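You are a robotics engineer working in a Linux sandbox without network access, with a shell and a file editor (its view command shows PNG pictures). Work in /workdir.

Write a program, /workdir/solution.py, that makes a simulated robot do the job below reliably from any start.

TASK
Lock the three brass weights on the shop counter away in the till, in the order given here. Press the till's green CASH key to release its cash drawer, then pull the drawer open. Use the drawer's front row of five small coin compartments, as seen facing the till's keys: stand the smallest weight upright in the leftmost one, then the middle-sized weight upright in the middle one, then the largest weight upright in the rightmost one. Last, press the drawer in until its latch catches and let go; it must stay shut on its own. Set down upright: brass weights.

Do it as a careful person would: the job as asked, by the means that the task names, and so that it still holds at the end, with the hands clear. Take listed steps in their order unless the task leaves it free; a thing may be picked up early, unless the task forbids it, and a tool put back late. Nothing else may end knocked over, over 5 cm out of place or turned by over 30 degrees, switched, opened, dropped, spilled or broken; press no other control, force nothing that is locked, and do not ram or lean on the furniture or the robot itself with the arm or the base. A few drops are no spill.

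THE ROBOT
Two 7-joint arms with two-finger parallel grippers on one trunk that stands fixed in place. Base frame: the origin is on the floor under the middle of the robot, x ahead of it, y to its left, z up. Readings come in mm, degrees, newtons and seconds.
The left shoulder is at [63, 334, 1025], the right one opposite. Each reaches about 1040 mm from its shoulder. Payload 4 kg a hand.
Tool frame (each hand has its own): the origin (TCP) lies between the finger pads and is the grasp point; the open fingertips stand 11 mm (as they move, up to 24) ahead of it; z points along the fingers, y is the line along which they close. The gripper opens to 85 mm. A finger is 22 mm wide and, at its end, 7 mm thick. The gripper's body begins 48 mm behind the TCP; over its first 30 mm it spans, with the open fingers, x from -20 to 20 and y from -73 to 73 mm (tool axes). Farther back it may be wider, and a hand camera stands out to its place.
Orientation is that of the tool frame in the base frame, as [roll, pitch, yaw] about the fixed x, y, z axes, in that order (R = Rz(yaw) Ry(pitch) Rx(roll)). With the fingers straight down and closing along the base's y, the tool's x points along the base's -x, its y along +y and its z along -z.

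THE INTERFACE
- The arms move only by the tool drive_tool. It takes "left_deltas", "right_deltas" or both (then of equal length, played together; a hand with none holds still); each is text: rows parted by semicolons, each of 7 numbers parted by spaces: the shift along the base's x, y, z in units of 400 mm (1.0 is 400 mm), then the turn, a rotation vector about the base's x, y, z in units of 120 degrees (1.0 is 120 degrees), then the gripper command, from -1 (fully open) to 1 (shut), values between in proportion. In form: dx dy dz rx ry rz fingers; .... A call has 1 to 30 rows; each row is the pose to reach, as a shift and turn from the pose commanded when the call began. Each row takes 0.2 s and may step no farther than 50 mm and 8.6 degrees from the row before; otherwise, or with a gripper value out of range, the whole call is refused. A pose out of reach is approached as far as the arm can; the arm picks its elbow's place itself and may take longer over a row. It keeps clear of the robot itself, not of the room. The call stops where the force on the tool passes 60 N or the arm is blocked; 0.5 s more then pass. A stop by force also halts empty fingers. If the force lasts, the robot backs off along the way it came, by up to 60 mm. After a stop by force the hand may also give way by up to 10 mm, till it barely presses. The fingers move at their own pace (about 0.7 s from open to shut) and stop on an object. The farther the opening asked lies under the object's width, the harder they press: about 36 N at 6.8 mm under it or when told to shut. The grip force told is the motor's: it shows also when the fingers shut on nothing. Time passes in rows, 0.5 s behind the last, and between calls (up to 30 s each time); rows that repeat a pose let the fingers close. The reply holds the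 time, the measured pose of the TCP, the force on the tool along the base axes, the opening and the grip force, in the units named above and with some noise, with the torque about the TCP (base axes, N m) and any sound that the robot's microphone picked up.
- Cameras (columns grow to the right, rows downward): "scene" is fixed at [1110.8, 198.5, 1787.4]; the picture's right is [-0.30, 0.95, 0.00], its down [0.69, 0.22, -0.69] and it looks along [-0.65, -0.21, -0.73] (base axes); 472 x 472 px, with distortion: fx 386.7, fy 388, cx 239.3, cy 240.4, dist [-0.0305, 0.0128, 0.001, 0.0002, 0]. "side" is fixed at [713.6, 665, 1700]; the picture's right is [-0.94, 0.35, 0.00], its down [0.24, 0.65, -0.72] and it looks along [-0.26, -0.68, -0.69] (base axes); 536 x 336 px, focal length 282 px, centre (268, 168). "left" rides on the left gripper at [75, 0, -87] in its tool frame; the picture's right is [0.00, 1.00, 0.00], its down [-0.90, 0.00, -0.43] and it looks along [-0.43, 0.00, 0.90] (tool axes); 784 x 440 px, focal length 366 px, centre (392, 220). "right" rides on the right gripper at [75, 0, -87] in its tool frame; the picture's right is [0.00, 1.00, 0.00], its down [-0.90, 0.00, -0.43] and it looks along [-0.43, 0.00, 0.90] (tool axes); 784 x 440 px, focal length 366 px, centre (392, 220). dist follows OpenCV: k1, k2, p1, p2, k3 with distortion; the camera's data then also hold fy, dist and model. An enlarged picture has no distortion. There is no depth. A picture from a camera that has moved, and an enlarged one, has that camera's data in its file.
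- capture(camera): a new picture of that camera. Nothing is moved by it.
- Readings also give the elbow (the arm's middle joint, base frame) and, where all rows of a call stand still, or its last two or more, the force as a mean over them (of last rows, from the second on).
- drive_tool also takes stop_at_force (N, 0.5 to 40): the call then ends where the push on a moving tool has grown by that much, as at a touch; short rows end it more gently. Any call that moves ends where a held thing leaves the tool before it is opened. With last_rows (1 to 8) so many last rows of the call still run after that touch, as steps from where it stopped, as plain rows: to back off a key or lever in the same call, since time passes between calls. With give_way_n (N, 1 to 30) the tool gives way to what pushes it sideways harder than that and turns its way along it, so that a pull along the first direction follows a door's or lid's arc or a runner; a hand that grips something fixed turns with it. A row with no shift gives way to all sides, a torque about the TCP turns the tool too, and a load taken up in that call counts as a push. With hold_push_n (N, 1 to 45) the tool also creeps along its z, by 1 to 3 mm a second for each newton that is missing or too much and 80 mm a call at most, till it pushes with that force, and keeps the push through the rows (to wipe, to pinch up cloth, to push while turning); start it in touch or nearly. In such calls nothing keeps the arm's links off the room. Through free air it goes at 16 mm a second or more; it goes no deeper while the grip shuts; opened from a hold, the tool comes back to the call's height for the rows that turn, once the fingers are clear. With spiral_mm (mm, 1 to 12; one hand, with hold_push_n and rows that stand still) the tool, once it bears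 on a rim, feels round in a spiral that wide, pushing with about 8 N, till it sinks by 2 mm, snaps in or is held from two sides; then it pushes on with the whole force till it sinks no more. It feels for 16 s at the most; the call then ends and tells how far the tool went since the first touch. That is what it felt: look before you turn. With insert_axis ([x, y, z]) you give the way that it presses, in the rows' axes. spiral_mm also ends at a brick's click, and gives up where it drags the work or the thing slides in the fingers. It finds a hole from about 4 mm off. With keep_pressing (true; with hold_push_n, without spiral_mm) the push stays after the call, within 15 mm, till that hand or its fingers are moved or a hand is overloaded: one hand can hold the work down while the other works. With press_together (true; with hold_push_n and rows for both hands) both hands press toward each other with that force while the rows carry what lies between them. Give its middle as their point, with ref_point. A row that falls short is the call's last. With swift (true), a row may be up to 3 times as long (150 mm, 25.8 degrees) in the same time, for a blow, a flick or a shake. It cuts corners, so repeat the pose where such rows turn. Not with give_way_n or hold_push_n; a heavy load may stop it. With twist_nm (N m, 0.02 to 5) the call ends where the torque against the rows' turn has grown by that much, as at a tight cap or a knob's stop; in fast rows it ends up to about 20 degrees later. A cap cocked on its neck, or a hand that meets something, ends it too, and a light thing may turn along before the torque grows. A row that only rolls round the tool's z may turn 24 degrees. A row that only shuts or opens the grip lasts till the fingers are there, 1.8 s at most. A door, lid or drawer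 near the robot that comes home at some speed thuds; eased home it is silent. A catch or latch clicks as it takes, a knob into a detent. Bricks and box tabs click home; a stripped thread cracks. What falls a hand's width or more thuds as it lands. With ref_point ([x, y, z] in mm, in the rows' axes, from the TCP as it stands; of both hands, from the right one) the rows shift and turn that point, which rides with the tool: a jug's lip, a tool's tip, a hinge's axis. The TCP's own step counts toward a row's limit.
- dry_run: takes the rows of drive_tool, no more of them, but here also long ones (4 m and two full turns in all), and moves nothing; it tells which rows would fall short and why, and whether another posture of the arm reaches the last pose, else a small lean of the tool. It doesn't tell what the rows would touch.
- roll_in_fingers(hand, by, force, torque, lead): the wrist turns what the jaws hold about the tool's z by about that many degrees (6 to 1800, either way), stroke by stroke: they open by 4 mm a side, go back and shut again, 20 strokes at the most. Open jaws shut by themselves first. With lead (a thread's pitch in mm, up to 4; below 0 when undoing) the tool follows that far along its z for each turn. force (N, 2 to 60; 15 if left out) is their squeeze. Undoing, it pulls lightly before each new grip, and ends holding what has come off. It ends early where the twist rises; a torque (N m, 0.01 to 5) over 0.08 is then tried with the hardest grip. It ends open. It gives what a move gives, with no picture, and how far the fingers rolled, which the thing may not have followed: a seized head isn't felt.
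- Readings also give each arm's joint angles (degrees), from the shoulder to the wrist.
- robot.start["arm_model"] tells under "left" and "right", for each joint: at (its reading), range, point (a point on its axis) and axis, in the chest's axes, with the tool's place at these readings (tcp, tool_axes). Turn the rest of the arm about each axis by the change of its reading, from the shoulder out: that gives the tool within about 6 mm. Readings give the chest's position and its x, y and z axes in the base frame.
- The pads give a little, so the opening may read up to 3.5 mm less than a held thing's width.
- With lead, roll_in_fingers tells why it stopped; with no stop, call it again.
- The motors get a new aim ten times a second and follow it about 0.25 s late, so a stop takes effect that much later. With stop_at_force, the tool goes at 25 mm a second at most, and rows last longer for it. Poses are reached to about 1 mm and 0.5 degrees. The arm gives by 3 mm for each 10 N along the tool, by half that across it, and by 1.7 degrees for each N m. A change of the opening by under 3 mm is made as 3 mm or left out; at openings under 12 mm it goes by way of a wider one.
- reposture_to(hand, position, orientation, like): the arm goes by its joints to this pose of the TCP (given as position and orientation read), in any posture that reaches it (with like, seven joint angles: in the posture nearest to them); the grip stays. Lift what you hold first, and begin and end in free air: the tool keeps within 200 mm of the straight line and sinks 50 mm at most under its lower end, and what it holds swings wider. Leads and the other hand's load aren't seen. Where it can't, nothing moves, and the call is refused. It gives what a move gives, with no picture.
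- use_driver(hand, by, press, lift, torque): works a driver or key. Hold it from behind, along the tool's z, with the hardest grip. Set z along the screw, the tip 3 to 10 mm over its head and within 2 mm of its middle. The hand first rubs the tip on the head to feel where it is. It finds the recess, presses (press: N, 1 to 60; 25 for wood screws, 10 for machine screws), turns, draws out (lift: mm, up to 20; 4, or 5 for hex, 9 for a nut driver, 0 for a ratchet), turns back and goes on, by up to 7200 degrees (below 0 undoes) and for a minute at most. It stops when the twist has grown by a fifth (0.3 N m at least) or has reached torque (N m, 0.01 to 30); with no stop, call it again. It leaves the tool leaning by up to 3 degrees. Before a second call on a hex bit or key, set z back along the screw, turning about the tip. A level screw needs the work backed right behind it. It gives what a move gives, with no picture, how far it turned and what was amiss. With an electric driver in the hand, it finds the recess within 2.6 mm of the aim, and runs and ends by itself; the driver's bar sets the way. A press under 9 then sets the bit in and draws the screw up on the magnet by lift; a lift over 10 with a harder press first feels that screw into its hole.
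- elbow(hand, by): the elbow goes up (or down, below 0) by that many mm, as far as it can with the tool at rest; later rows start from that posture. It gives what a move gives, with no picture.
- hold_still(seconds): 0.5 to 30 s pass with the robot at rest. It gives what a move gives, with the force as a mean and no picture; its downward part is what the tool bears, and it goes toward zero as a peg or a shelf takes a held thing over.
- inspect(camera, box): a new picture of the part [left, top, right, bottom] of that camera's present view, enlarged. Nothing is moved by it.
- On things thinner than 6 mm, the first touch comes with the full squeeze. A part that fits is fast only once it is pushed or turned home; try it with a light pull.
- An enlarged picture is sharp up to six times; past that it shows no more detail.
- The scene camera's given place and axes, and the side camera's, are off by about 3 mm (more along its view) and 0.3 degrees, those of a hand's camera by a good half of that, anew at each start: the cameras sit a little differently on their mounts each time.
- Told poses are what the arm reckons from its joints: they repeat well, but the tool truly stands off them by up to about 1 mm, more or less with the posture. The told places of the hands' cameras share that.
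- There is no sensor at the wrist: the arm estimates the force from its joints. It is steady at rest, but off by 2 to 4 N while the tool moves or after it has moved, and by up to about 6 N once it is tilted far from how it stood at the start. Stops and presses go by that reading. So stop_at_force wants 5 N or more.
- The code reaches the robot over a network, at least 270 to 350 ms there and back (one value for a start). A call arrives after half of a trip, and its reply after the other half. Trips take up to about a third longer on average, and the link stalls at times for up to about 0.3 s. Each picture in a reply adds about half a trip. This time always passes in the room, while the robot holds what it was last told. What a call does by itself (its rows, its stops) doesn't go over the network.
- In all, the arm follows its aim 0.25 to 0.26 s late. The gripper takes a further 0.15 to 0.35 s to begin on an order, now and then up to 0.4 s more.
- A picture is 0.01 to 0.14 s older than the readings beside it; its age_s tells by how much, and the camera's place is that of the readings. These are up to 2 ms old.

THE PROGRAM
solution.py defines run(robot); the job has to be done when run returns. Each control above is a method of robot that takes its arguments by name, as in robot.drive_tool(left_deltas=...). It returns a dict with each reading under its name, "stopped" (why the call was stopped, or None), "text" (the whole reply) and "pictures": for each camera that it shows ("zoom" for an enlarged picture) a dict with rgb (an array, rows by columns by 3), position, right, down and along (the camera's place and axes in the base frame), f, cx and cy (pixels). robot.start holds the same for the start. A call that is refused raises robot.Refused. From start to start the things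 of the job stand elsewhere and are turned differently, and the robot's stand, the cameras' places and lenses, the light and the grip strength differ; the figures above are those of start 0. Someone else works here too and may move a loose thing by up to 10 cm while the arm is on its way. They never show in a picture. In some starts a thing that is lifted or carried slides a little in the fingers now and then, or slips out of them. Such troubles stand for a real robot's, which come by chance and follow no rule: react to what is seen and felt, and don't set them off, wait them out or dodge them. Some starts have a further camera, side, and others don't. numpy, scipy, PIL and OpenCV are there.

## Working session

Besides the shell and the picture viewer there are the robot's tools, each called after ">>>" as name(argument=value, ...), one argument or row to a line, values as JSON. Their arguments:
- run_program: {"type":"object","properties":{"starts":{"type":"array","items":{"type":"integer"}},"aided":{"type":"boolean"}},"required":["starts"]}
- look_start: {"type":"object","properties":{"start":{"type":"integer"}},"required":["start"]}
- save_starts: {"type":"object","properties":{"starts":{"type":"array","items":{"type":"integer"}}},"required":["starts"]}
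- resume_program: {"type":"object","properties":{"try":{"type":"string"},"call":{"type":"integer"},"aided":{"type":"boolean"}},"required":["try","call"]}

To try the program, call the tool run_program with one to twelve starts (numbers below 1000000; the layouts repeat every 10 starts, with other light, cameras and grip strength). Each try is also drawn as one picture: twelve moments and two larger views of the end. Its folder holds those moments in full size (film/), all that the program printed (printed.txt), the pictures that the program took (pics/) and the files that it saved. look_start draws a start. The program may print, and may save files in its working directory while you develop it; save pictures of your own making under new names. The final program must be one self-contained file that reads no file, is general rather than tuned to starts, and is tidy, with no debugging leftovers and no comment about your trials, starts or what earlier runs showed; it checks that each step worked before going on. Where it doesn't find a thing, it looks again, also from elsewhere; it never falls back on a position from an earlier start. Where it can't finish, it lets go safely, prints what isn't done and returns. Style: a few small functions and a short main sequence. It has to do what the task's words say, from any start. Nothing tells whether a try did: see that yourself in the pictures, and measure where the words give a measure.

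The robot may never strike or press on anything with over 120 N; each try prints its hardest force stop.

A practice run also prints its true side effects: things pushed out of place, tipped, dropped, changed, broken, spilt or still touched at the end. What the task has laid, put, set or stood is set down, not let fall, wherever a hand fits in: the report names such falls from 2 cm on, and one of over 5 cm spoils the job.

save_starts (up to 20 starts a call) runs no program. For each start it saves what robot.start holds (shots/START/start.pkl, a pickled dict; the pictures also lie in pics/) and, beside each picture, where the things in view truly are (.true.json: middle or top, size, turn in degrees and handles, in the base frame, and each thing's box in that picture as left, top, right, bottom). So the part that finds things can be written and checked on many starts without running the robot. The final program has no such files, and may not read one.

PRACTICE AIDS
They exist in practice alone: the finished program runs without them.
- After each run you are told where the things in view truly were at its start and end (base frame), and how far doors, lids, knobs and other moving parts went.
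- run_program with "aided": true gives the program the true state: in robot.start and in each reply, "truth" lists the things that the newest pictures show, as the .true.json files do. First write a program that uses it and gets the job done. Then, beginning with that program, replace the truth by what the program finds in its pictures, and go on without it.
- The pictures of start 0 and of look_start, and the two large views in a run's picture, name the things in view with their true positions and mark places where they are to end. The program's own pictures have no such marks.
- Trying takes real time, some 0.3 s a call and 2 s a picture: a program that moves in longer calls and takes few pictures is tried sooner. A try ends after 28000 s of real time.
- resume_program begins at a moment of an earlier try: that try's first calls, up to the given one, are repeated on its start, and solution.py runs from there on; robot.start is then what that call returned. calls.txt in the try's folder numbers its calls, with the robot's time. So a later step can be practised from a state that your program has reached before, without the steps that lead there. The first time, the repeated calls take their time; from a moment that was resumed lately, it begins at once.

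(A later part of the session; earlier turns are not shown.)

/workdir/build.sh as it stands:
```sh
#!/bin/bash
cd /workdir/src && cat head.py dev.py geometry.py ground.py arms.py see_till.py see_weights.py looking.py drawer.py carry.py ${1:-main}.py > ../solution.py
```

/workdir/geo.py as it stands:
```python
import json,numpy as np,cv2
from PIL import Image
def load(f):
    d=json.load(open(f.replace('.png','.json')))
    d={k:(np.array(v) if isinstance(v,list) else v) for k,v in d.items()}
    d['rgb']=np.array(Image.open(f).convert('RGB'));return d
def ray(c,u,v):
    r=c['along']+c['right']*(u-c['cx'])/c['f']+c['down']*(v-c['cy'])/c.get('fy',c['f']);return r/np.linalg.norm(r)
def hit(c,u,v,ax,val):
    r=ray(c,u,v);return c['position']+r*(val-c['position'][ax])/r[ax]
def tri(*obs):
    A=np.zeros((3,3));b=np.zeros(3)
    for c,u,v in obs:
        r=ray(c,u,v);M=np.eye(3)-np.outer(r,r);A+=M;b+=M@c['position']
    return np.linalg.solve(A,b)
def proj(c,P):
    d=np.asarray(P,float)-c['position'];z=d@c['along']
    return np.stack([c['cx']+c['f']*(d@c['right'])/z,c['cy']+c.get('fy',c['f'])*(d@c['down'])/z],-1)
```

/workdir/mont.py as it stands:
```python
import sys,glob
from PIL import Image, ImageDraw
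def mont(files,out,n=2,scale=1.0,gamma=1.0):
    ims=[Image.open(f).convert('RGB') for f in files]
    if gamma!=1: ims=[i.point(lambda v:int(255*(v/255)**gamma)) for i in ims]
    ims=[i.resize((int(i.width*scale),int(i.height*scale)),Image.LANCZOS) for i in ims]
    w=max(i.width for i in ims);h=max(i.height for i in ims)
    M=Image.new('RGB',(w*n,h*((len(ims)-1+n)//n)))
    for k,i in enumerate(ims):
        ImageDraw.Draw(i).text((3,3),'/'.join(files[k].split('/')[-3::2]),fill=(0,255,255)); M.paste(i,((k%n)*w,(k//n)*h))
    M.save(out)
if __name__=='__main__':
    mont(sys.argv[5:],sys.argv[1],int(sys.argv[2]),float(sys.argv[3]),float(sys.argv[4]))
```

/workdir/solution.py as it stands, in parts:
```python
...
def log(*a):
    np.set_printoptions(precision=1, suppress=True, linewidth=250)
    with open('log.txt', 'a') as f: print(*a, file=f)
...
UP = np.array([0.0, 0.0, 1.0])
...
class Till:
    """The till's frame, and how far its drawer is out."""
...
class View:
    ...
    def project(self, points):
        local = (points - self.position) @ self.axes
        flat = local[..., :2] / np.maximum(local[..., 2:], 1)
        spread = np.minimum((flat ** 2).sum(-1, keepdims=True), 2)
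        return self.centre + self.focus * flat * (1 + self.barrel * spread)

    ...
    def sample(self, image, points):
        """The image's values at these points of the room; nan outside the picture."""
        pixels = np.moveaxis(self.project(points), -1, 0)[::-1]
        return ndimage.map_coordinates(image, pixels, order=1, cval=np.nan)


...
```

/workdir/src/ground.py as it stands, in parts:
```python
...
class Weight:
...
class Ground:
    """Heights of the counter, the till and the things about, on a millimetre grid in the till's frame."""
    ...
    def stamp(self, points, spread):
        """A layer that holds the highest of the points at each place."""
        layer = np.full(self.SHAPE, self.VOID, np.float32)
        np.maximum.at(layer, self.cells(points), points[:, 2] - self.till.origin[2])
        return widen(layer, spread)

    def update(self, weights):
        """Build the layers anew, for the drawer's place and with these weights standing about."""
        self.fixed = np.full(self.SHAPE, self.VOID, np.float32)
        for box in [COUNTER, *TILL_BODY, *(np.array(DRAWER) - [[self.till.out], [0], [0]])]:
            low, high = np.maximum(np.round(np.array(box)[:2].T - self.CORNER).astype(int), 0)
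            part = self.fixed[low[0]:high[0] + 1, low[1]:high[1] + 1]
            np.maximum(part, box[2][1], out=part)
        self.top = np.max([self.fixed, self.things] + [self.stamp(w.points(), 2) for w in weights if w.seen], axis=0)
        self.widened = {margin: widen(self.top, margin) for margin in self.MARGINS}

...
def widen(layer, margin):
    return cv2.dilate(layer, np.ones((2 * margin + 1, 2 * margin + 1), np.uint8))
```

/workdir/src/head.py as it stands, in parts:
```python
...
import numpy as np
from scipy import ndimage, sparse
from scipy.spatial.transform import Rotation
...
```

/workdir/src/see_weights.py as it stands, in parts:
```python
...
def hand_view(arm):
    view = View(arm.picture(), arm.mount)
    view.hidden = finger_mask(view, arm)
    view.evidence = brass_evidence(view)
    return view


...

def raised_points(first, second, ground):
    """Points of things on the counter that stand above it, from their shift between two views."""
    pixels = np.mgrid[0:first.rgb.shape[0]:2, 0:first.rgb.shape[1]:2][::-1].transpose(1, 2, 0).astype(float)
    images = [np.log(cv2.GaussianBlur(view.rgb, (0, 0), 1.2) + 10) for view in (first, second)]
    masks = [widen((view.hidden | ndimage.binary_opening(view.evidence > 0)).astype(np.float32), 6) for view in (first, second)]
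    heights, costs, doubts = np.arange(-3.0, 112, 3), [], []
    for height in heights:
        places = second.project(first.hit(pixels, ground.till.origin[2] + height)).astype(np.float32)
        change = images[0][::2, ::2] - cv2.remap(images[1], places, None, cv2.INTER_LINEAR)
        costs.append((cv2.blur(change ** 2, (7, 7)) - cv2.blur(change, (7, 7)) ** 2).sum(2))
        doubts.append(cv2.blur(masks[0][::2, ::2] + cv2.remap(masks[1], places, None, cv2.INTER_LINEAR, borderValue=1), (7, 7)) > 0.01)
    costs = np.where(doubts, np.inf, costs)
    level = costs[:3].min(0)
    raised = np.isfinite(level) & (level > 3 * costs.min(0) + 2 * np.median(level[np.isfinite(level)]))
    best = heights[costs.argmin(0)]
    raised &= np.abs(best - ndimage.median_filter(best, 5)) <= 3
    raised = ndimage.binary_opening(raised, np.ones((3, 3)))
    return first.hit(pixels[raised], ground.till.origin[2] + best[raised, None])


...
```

```bash
cd /workdir && grep -v "^  drive\|^  repose\|^PIC\|^chosen" runs/011_start1/log.txt | cut -c1-330 | head -40; grep -A9 "PLAN middle" runs/011_start1/log.txt | cut -c1-400 | head -24;  grep -A5 "^carry" runs/011_start1/log.txt | cut -c1-300 | grep -v ^carry
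```

```text
keypad left [ 753.1 -265.2 1042. ] [ 597.8 -218.3  875.7    0. ]
keypad left [ 752.1 -266.5 1041.5] [ 596.8 -219.4  875.2   -0. ]
keypad left [ 752.  -266.4 1041.6] [ 596.7 -219.4  875.3    0. ]
keypad right [ 755.6 -262.5 1044.4] [ 600.3 -215.5  878.1    0. ]
keypad right [ 749.6 -262.5 1042.6] [ 594.3 -215.6  876.3    0. ]
keypad right [ 748.1 -264.  1042.8] [ 592.8 -217.1  876.5    0. ]
till [ 597.  -218.7  877.2] 0.009587346871161528 [ 0.1 -1.1 -1.6  4.4  0.2 -0. ] [-0.1  0.1 -0.2  0.   0.2  0.2  0.1  0.1  0.1 -0.1 -0.3  0.1 -0.1  0.   0.   0.2 -0.2 -0.1]
click True
out 219.92929718726094
  fit [123.2 231.1  19. ] 27 25.1 0.94 [123.2 229.8  13.8] [0. 0. 1.]
  fit [103.5 426.3  37. ] 48 42.9 0.95 [102.5 429.6  23.6] [0. 0. 1.]
LOOK [140. 290.  15.] out 219.9 219.2 small at [123.2 229.8  13.8] lean 0 ERR [ 0.2  1.1 -2.5] true 0 large at [102.5 429.6  23.6] lean 0 ERR [-0.5  0.9 -3.3] true 0
PLAN small cost 3.5 w 25 gap 49 pick [119.  234.1  36.2] tilt 22 x [-0.7  0.7 -0.4] z [ 0.3 -0.3 -0.9] put [-130.9  131.    59.2] tilt 22 x [ 0.   0.9 -0.4] z [-0.  -0.4 -0.9]
there [ 1.1 -1.5] 0.9476093278920623
carry [[119, 235, 36], [119, 235, 61], [103, 234, 101], [77, 224, 134], [52, 203, 153], [25, 183, 171], [7, 156, 153], [-15, 135, 123], [-43, 126, 102], [-77, 126, 117], [-116, 126, 117], [-131, 131, 107]]
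landed [-0.1  0.2  0.2] True
  fit [-131.6  125.7   46. ] 26 25.1 0.95 [-131.5  125.5   36.8] [0. 0. 1.]
LOOK [-130.7  130.9   30. ] out 219.9 220.0 small at [-131.5  125.5   36.8] lean 0 ERR [ 0.5  0.7 -2.5] true 0 large at [102.5 429.6  23.6] lean 0 ERR [-0.5  0.9 -3.3] true 0
LOOK [140. 290.  15.] out 219.9 220.0 small at [-131.5  125.5   36.8] lean 0 ERR [ 0.5  0.7 -2.5] true 0 large at [102.5 429.6  23.6] lean 0 ERR [-0.5  0.9 -3.3] true 0
  fit [102.6 520.   25. ] 32 31.6 0.96 [102.6 519.7  17.4] [ 0. -0.  1.]
LOOK [140. 460.  15.] out 219.9 220.0 small at [-131.5  125.5   36.8] lean 0 ERR [ 0.5  0.7 -2.5] true 0 middle at [102.6 519.7  17.4] lean 0 ERR [-0.5  1.  -3.1] true 0 large at [102.5 429.6  23.6] lean 0 ERR [-0.5  0.9 -3.3] true 0
PLAN middle cost 1.8 w 32 gap 56 pick [101.  522.5  36.7] tilt 12 x [ 0.5 -0.8  0.2] z [ 0.1 -0.2 -1. ] put [-126.9    3.2   59.7] tilt 12 x [-0.  -1.   0.2] z [-0.  -0.2 -1. ]
there [0.  0.5] 0.9705104369387031
carry [[101, 522, 36], [101, 522, 62], [135, 504, 73], [179, 481, 73], [214, 447, 73], [229, 404, 82], [221, 356, 82], [204, 313, 73], [167, 282, 73], [126, 262, 82], [94, 253, 118], [66, 240, 156], [39, 203, 166], [16, 165, 171], [-6, 137, 138], [-33, 111, 112], [-66, 77, 118], [-101, 42, 118], [-123, 9, 115]]
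landed [101.1 169.2  13.7] True
  fit [-141.1  125.4   46. ] 26 25.1 0.91 [-142.1  125.    36.8] [ 0. -0.  1.]
LOOK [-24.9 172.6  30. ] out 219.9 229.7 small at [-142.1  125.    36.8] lean 0 ERR [-1.1  0.3 -2.5] true 0 large at [102.5 429.6  23.6] lean 0 ERR [-0.5  0.9 -3.3] true 0
LOOK [-74.9  90.   40. ] out 219.9 229.7 small at [-142.1  125.    36.8] lean 0 ERR [-1.1  0.3 -2.5] true 0 large at [102.5 429.6  23.6] lean 0 ERR [-0.5  0.9 -3.3] true 0
LOOK [140. 290.  15.] out 219.9 229.7 small at [-142.1  125.    36.8] lean 0 ERR [-1.1  0.3 -2.5] true 0 large at [102.5 429.6  23.6] lean 0 ERR [-0.5  0.9 -3.3] true 0
LOOK [-74.9 -90.   40. ] out 219.9 229.7 small at [-142.1  125.    36.8] lean 0 ERR [-1.1  0.3 -2.5] true 0 large at [102.5 429.6  23.6] lean 0 ERR [-0.5  0.9 -3.3] true 0
LOOK [140. 460.  15.] out 219.9 229.7 small at [-142.1  125.    36.8] lean 0 ERR [-1.1  0.3 -2.5] true 0 large at [102.5 429.6  23.6] lean 0 ERR [-0.5  0.9 -3.3] true 0
LOOK [300. 300.  15.] out 219.9 229.7 small at [-142.1  125.    36.8] lean 0 ERR [-1.1  0.3 -2.5] true 0 large at [102.5 429.6  23.6] lean 0 ERR [-0.5  0.9 -3.3] true 0
LOOK [300. 500.  15.] out 219.9 229.7 small at [-142.1  125.    36.8] lean 0 ERR [-1.1  0.3 -2.5] true 0 large at [102.5 429.6  23.6] lean 0 ERR [-0.5  0.9 -3.3] true 0
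LOOK [140. 630.  15.] out 219.9 229.7 small at [-142.1  125.    36.8] lean 0 ERR [-1.1  0.3 -2.5] true 0 large at [102.5 429.6  23.6] lean 0 ERR [-0.5  0.9 -3.3] true 0
LOOK [300. 700.  15.] out 219.9 229.7 small at [-142.1  125.    36.8] lean 0 ERR [-1.1  0.3 -2.5] true 0 large at [102.5 429.6  23.6] lean 0 ERR [-0.5  0.9 -3.3] true 0
LOOK [140. 800.  15.] out 219.9 229.7 small at [-142.1  125.    36.8] lean 0 ERR [-1.1  0.3 -2.5] true 0 large at [102.5 429.6  23.6] lean 0 ERR [-0.5  0.9 -3.3] true 0
LOOK [-24.9 172.6  30. ] out 219.9 229.7 small at [-142.1  125.    36.8] lean 0 ERR [-1.1  0.3 -2.5] true 0 large at [102.5 429.6  23.6] lean 0 ERR [-0.5  0.9 -3.3] true 0
LOOK [-74.9  90.   40. ] out 219.9 229.7 small at [-142.1  125.    36.8] lean 0 ERR [-1.1  0.3 -2.5] true 0 large at [102.5 429.6  23.6] lean 0 ERR [-0.5  0.9 -3.3] true 0
LOOK [140. 290.  15.] out 219.9 229.7 small at [-142.1  125.    36.8] lean 0 ERR [-1.1  0.3 -2.5] true 0 large at [102.5 429.6  23.6] lean 0 ERR [-0.5  0.9 -3.3] true 0
LOOK [-74.9 -90.   40. ] out 219.9 229.7 small at [-142.1  125.    36.8] lean 0 ERR [-1.1  0.3 -2.5] true 0 large at [102.5 429.6  23.6] lean 0 ERR [-0.5  0.9 -3.3] true 0
PLAN middle cost 1.8 w 32 gap 56 pick [101.  522.5  36.7] tilt 12 x [ 0.5 -0.8  0.2] z [ 0.1 -0.2 -1. ] put [-126.9    3.2   59.7] tilt 12 x [-0.  -1.   0.2] z [-0.  -0.2 -1. ]
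  drive left 1 [ 638.3  303.9 1107. ] gap 55.2 F [0.6, -0.9, 0.0] 250.2 []
  drive left 2 [ 638.3  303.9 1107. ] gap 55.2 F [0.6, -0.9, 0.0] 251.5 []
  drive left 5 [ 697.9  303.7 1009. ] gap 55.2 F [-0.2, -1.2, 2.4] 253.5 []
  drive left 13 [698.  303.6 913.1] gap 55.2 F [-0.9, 0.1, -0.1] 258.3 []
PIC 119_left.png 55.2 [0.11, -1.07, -1.62] [('till c', [545.0, -220.0, 916.0], None, None, 220.0), ('small ', [465.0, -94.0, 920.0], 0, 45.0, None), ('middle', [700.0, 300.0, 902.0], 0, 90.0, None), ('large ', [700.0, 210.0, 910.0], 0, 90.0, None)]
there [0.  0.5] 0.9705104369387031
  drive left 1 [698.  303.7 913.7] gap 31.2 F [-0.8, -0.2, 0.3] 260.6 []
  drive left 2 [698.  303.7 913.7] gap 31.2 F [-0.7, -0.1, 0.3] 261.9 []
carry [[101, 522, 36], [101, 522, 62], [135, 504, 73], [179, 481, 73], [214, 447, 73], [229, 404, 82], [221, 356, 82], [204, 313, 73], [167, 282, 73], [126, 262, 82], [94, 253, 118], [66, 240, 156], [39, 203, 166], [16, 165, 171], [-6, 137, 138], [-33, 111, 112], [-66, 77, 118], [-101, 42, 118], [-123, 9, 115]]
  drive left 22 [465.7 -88.4 984.2] gap 24.3 F [-0.7, 0.7, -1.0] 183.8 []
  drive left 4 [466.7 -87.2 952.2] gap 24.3 F [-0.4, -0.4, -0.7] 185.4 []
  drive left 8 [466.  -87.5 936.6] gap 24.3 F [-0.6, 1.2, -1.6] 187.9 ['stopped in row 8 (left hand): the force on the tool changed by as much as was asked; the commanded pose now li']
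landed [-0.1  0.2  0.2] True
  drive left 1 [466.5 -87.6 936.9] gap 32.4 F [1.6, 0.3, -0.2] 189.4 []
--
  drive left 30 [787.2 251.1 949.9] gap 31.2 F [0.1, -0.5, 0.6] 264.4 ['left hand out of reach, approached as far as the arm can: row 7 (row 7: joint 4 at its end (1 is at the should']
  drive left 7 [693.2 143.2 949.6] gap 31.2 F [-0.1, -0.8, -3.0] 266.9 []
  drive left 30 [571.2 -46.3 950.6] gap 30.3 F [-0.8, -0.5, -3.3] 272.8 ['stops so far: 1', 'stopped in row 26 (left hand): the arm was blocked (hand on something outside); the commanded pose is now the ']
landed [101.1 169.2  13.7] True
  drive left 1 [572.1 -46.1 951.5] gap 38.7 F [-1.3, 1.5, -1.1] 274.3 ['heard: thud', 'stops so far: 1']
```

```bash
cd /workdir && python mont.py my/a.png 2 1 1 runs/011_start1/map_00.png runs/011_start1/map_02.png runs/011_start4/map_00.png runs/011_start4/map_04.png; grep -v "^  drive\|^  repose\|^PIC\|^chosen\|^carry" runs/011_start4/log.txt | cut -c1-250
```

```text
keypad left [ 649.4  343.1 1044.6] [506.2 266.8 878.3  44.9]
keypad left [ 649.   343.5 1044.5] [505.8 267.2 878.2  44.9]
keypad left [ 648.4  343.5 1045. ] [505.4 266.9 878.7  45. ]
keypad right [ 649.6  345.  1039.6] [506.  269.4 873.3  44.6]
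keypad right [ 650.   345.4 1039.7] [506.3 269.9 873.4  44.6]
keypad right [ 649.7  344.9 1040.7] [505.9 269.7 874.4  44.5]
till [505.9 267.5 877. ] 44.74299209492332 [-0.1 -0.2  1.4  0.9  0.5 -3.5] [-0.4 -0.2 -0.  -0.2 -0.   0.1  0.1  0.3 -0.6  0.1  0.1  0.5 -0.2 -0.2  0.5  0.6  0.1 -0.5]
click True
out 220.33491800969614
  fit [121.6 209.   19. ] 25 25.1 0.93 [121.5 210.3  13.8] [ 0. -0.  1.]
LOOK [140. 290.  15.] out 220.3 219.2 small at [121.5 210.3  13.8] lean 0 ERR [-0.8  0.3 -2.7] true 0
PLAN small cost 3.5 w 25 gap 49 pick [121.5 213.6  37. ] tilt 12 x [ 0.   1.  -0.2] z [-0.  -0.2 -1. ] put [-131.3  128.3   60. ] tilt 12 x [ 0.   1.  -0.2] z [-0.  -0.2 -1. ]
there [ 0.9 -0.4] 0.955434580033291
  fit [119.5 210.2  16. ] 24 25.1 0.91 [119.  210.6  13.8] [0. 0. 1.]
LOOK [ 96.7 233.3  30. ] out 220.3 219.2 small at [119.  210.6  13.8] lean 0 ERR [-0.8 -0.2 -2.7] true 0
PLAN small cost 3.5 w 25 gap 49 pick [117.4 216.4  36.2] tilt 22 x [-0.2  0.9 -0.4] z [ 0.1 -0.4 -0.9] put [-132.3  119.8   59.2] tilt 22 x [ 0.5 -0.8 -0.4] z [-0.2  0.3 -0.9]
there [ 2.2 -0.8] 0.9424852356300638
landed [-0.3  0.5  0.5] True
  fit [-134.9  124.8   46. ] 27 25.1 0.92 [-135.   124.9   36.8] [0. 0. 1.]
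LOOK [-132.1  120.1   30. ] out 220.3 219.2 small at [-135.   124.9   36.8] lean 0 ERR [ 0.2  0.1 -2.7] true 0
LOOK [140. 290.  15.] out 220.3 219.2 small at [-135.   124.9   36.8] lean 0 ERR [ 0.2  0.1 -2.7] true 0
  fit [100.3 408.3  31. ] 42 42.9 0.97 [101.9 409.8  23.6] [ 0. -0.  1.]
  fit [100.8 498.3  25. ] 32 31.6 0.96 [101.8 499.2  17.4] [0. 0. 1.]
LOOK [140. 460.  15.] out 220.3 219.2 small at [-135.   124.9   36.8] lean 0 ERR [ 0.2  0.1 -2.7] true 0 middle at [101.8 499.2  17.4] lean 0 ERR [ 0.8  0.7 -3.3] true 0 large at [101.9 409.8  23.6] lean 0 ERR [-0.2  1.3 -3.5] true 0
PLAN middle cost 1.8 w 32 gap 56 pick [101.8 499.2  37. ] tilt 0 x [ 0.3 -1.   0. ] z [ 0.  0. -1.] put [-127.3    0.    60. ] tilt 0 x [ 0. -1.  0.] z [ 0.  0. -1.]
there [-1.3 -0.4] 0.953612827530809
landed [ 0.3 -0.1  0.8] True
  fit [-127.2    0.4   52. ] 34 31.6 0.93 [-127.3    0.5   40.4] [ 0. -0.  1.]
LOOK [-127.3    0.6   30. ] out 220.3 219.2 small at [-135.   124.9   36.8] lean 0 ERR [ 0.2  0.1 -2.7] true 0 middle at [-127.3    0.5   40.4] lean 0 ERR [ 0.2  0.2 -3.3] true 0 large at [101.9 409.8  23.6] lean 0 ERR [-0.2  1.3 -3.5] true 0
  fit [ 99.4 409.5  31. ] 40 42.9 0.94 [101.5 409.5  23.6] [0. 0. 1.]
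LOOK [101.9 409.8  23.6] out 220.3 219.2 small at [-135.   124.9   36.8] lean 0 ERR [ 0.2  0.1 -2.7] true 0 middle at [-127.3    0.5   40.4] lean 0 ERR [ 0.2  0.2 -3.3] true 0 large at [101.5 409.5  23.6] lean 0 ERR [-0.3  0.8 -3.5] true 0
PLAN large cost 3.5 w 43 gap 67 pick [101.5 409.5  50.6] tilt 0 x [ 1.  -0.3  0. ] z [ 0.  0. -1.] put [-135.3 -125.    73.6] tilt 0 x [ 0. -1.  0.] z [ 0.  0. -1.]
there [-0.3  0.7] 0.9717218681303169
landed [ 0.3 -0.5  0. ] True
  fit [-134.8 -123.9   58. ] 44 42.9 0.96 [-134.9 -124.4   46.6] [ 0. -0.  1.]
LOOK [-135.5 -125.6   30. ] out 220.3 219.2 small at [-135.   124.9   36.8] lean 0 ERR [ 0.2  0.1 -2.7] true 0 middle at [-127.3    0.5   40.4] lean 0 ERR [ 0.2  0.2 -3.3] true 0 large at [-134.9 -124.4   46.6] lean 0 ERR [-0.4  0.1 -3.5] true 0
home 2.9735661368176487 True
```

View /workdir/my/a.png

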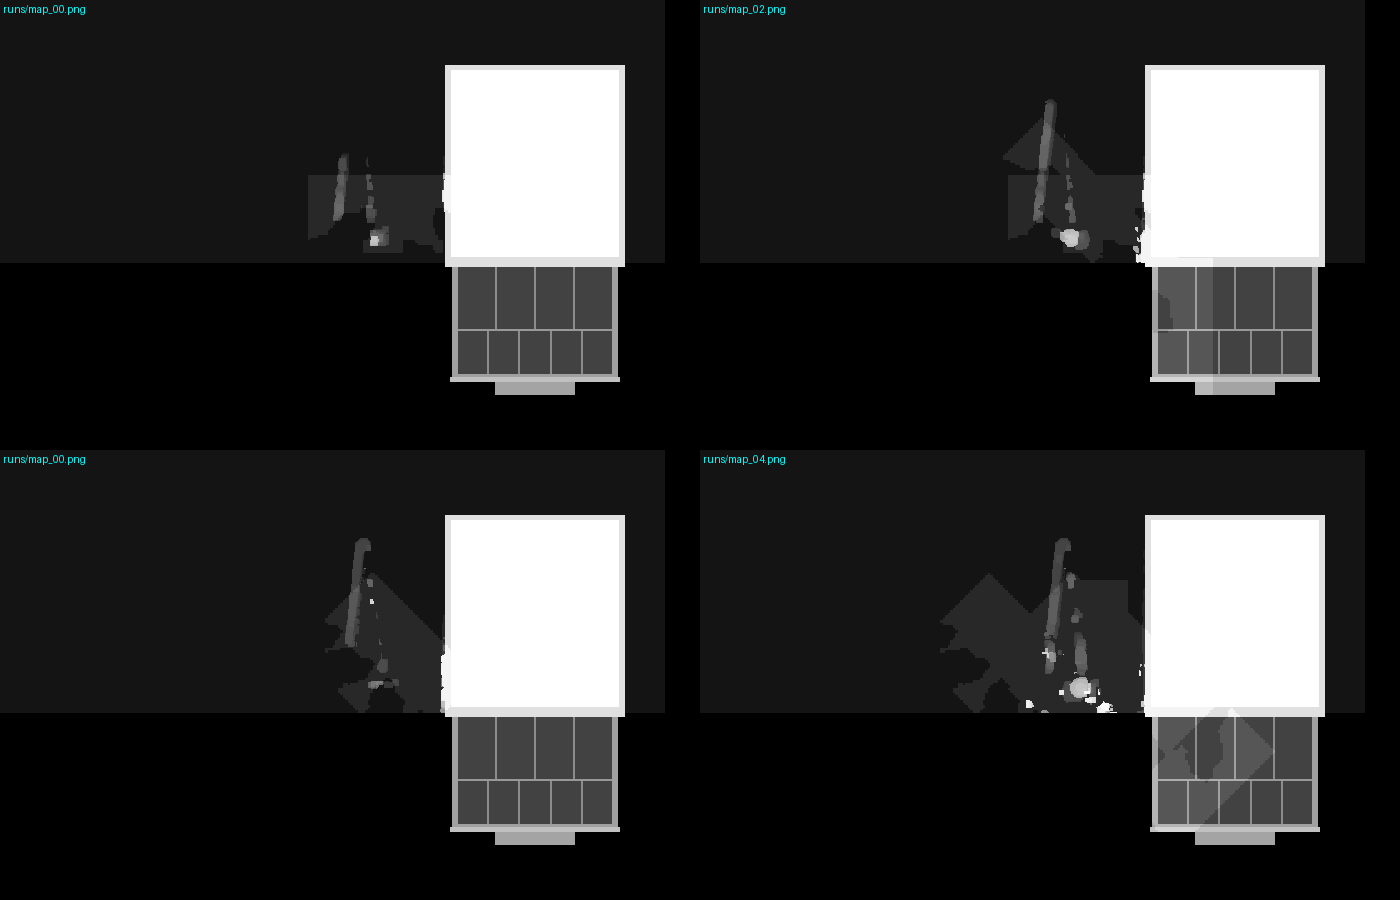

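```bash
cd /workdir && cat > lib.py <<'E'
import re,ast,glob,json,time,sys,importlib.util,numpy as np,cv2
from PIL import Image
from geo import load
spec=importlib.util.spec_from_file_location('sol','/workdir/solution.py');S=importlib.util.module_from_spec(spec);spec.loader.exec_module(S)
S.log=lambda *a:None
np.set_printoptions(precision=1,suppress=True,linewidth=220)
class A: pass
def mkview(f,gap=85,mount=(0,0,0)):
    c=load(f);a=A();a.gap=gap;a.mount=np.array(mount);a.picture=lambda:c
    ea=np.c_[[0.9,0,0.43],[0,1,0],[-.43,0,.9]];ea=ea/np.linalg.norm(ea,axis=0)
    a.rotation=np.c_[-c['down'],c['right'],c['along']]@ea.T;a.position=c['position']-a.rotation@[75,0,-87]
    return S.hand_view(a)
def looks(run):
    """yields (till, [pic lines], look line)"""
    pics=[];till=None
    for l in open(f'runs/{run}/log.txt'):
        if l.startswith('till '):
            m=re.match(r'till \[(.*?)\] (\S+)',l);till=(np.array(m[1].split(),float),float(m[2]))
        if l.startswith('PIC'):
            m=re.match(r'PIC (\S+) (\S+) (\[.*?\]) (.*)',l);pics.append((f'runs/{run}/pics/'+m[1],float(m[2]),ast.literal_eval(m[3]),ast.literal_eval(m[4])))
        if l.startswith('LOOK'):
            t=S.Till(*till);t.out=float(re.search(r'out (\S+)',l)[1]);yield t,pics[-2:],l
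def W(): return [S.Weight(*e) for e in S.WEIGHTS]
def draw(v,ws):
    im=v.rgb.copy()
    for w in ws:
        if w.seen:
            P=w.points();k=(P-w.middle)@w.axis/w.size+.55
            for q in (P[k<.96],P[k>1.19]): cv2.polylines(im,[cv2.convexHull((v.project(q)*16).astype('i4'))],True,(0,255,255),1,cv2.LINE_8,4)
    return im.clip(0,255).astype('u1')
E
python - <<'E'
p='/workdir/src/see_weights.py';s=open(p).read()
a=s.index('def raised_points')
s=s[:a]+'''def blind_spots(view, ground):
    """Where a picture tells nothing about the things on the counter: at the fingers, the weights and the till."""
    pixels = np.mgrid[0:view.rgb.shape[0]:4, 0:view.rgb.shape[1]:4][::-1].transpose(1, 2, 0)
    till = np.any([ground.height(view.hit(pixels, ground.till.origin[2] + height), ground.widened_till) < 0
                   for height in (10, 50, 80, 100, 130, 160, 190)], axis=0)
    blind = view.hidden | ndimage.binary_opening(view.evidence > 0) | np.kron(till, np.ones((4, 4), bool))
    return widen(blind.astype(np.float32), 4)


def raised_points(views, masks, ground):
    """Points that stand above the counter, from their shift between two views."""
    first, second = views
    pixels = np.mgrid[0:first.rgb.shape[0]:2, 0:first.rgb.shape[1]:2][::-1].transpose(1, 2, 0).astype(float)
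    images = [np.log(cv2.GaussianBlur(view.rgb, (0, 0), 1.2) + 25) for view in views]
    heights, costs = np.r_[-880, -150:-10:10, -6:100:3], []
    for height in heights:
        places = second.project(first.hit(pixels, ground.till.origin[2] + height)).astype(np.float32)
        change = images[0][::2, ::2] - cv2.remap(images[1], places, None, cv2.INTER_LINEAR)
        blind = masks[0][::2, ::2] + cv2.remap(masks[1], places, None, cv2.INTER_LINEAR, borderValue=1)
        cost = (cv2.blur(change ** 2, (7, 7)) - 0.9 * cv2.blur(change, (7, 7)) ** 2).sum(2)
        costs.append(np.where(cv2.blur(blind, (7, 7)) > 0.01, np.inf, cost))
    costs = np.array(costs)
    level, best = costs[np.abs(heights) < 5].min(0), heights[costs.argmin(0)]
    raised = np.isfinite(level) & (best > 5) & (best < 96) & (level > 2.5 * costs.min(0) + np.median(level[np.isfinite(level)]))
    raised = ndimage.binary_opening(raised & (np.abs(best - ndimage.median_filter(best, 5)) <= 3), np.ones((3, 3)))
    points = first.hit(pixels[raised], ground.till.origin[2] + best[raised, None])
    DEBUG.append((raised, best))
    return points


def map_things(views, ground):
    """Renew the heights of the things on the part of the counter that both views show."""
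    masks = [blind_spots(view, ground) for view in views]
    one, other = (raised_points(views[::way], masks[::way], ground) for way in (1, -1))
    agreed = spatial.KDTree(other).query(one)[0] < 3
    heights = ground.stamp(one[agreed], 5)
    places = ground.places(5)
    shown = np.all([view.sample(widen(mask, 12), places + height * UP) == 0
                    for view, mask in zip(views, masks) for height in (0, 80)], axis=0)
    shown = np.kron(shown, np.ones((5, 5), bool))
    ground.things = np.where(ground.fixed == 0, np.where(shown, heights, np.maximum(heights, ground.things)), ground.VOID)
    ground.known |= shown
DEBUG = []
'''
open(p,'w').write(s)
p='/workdir/src/ground.py';s=open(p).read()
s=s.replace("        self.top = np.max","        self.widened_till = widen(self.fixed, 4)\n        self.top = np.max")
open(p,'w').write(s)
p='/workdir/src/head.py';s=open(p).read()
s=s.replace("ndimage, sparse","ndimage, sparse, spatial")
open(p,'w').write(s)
E
./build.sh; cat > t_map.py <<'E'
from lib import *
rows=[]
for run,ks in [(a.split(':')[0],list(map(int,a.split(':')[1].split(',')))) for a in sys.argv[1:]]:
    for k,(till,pics,l) in enumerate(looks(run)):
        if k not in ks: continue
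        vs=[mkview(*p[:3]) for p in pics];g=S.Ground(till);t=time.time();S.DEBUG.clear();S.map_things(vs,g);print(time.time()-t)
        ims=[]
        for v,(r,b) in zip(vs,S.DEBUG):
            im=v.rgb[::2,::2].astype('u1').copy();c=cv2.applyColorMap(np.clip(b*2.55,0,255).astype('u1'),cv2.COLORMAP_JET)[...,::-1];im2=im.copy();im2[r]=c[r];ims+=[im,im2]
        m=cv2.applyColorMap(np.clip(np.maximum(g.things,g.fixed)*2.55,0,255).astype('u1'),cv2.COLORMAP_JET)[...,::-1].copy();m[(g.things<1)&(g.fixed==0)]=60;m[(g.things<1)&(g.fixed==0)&g.known]=110
        m=m[330:770,400:1184][::-2,::-2]
        rows.append(np.hstack([ims[0],ims[1],ims[3],m]))
Image.fromarray(np.vstack(rows)).save('my/a.png')
E
python t_map.py 011_start1:0,2,3 011_start4:0,1,3,4,6
```

```text
1.660355806350708
1.7060880661010742
1.6353073120117188
1.7153723239898682
1.5305447578430176
1.5814893245697021
1.860945701599121
1.58781099319458
```

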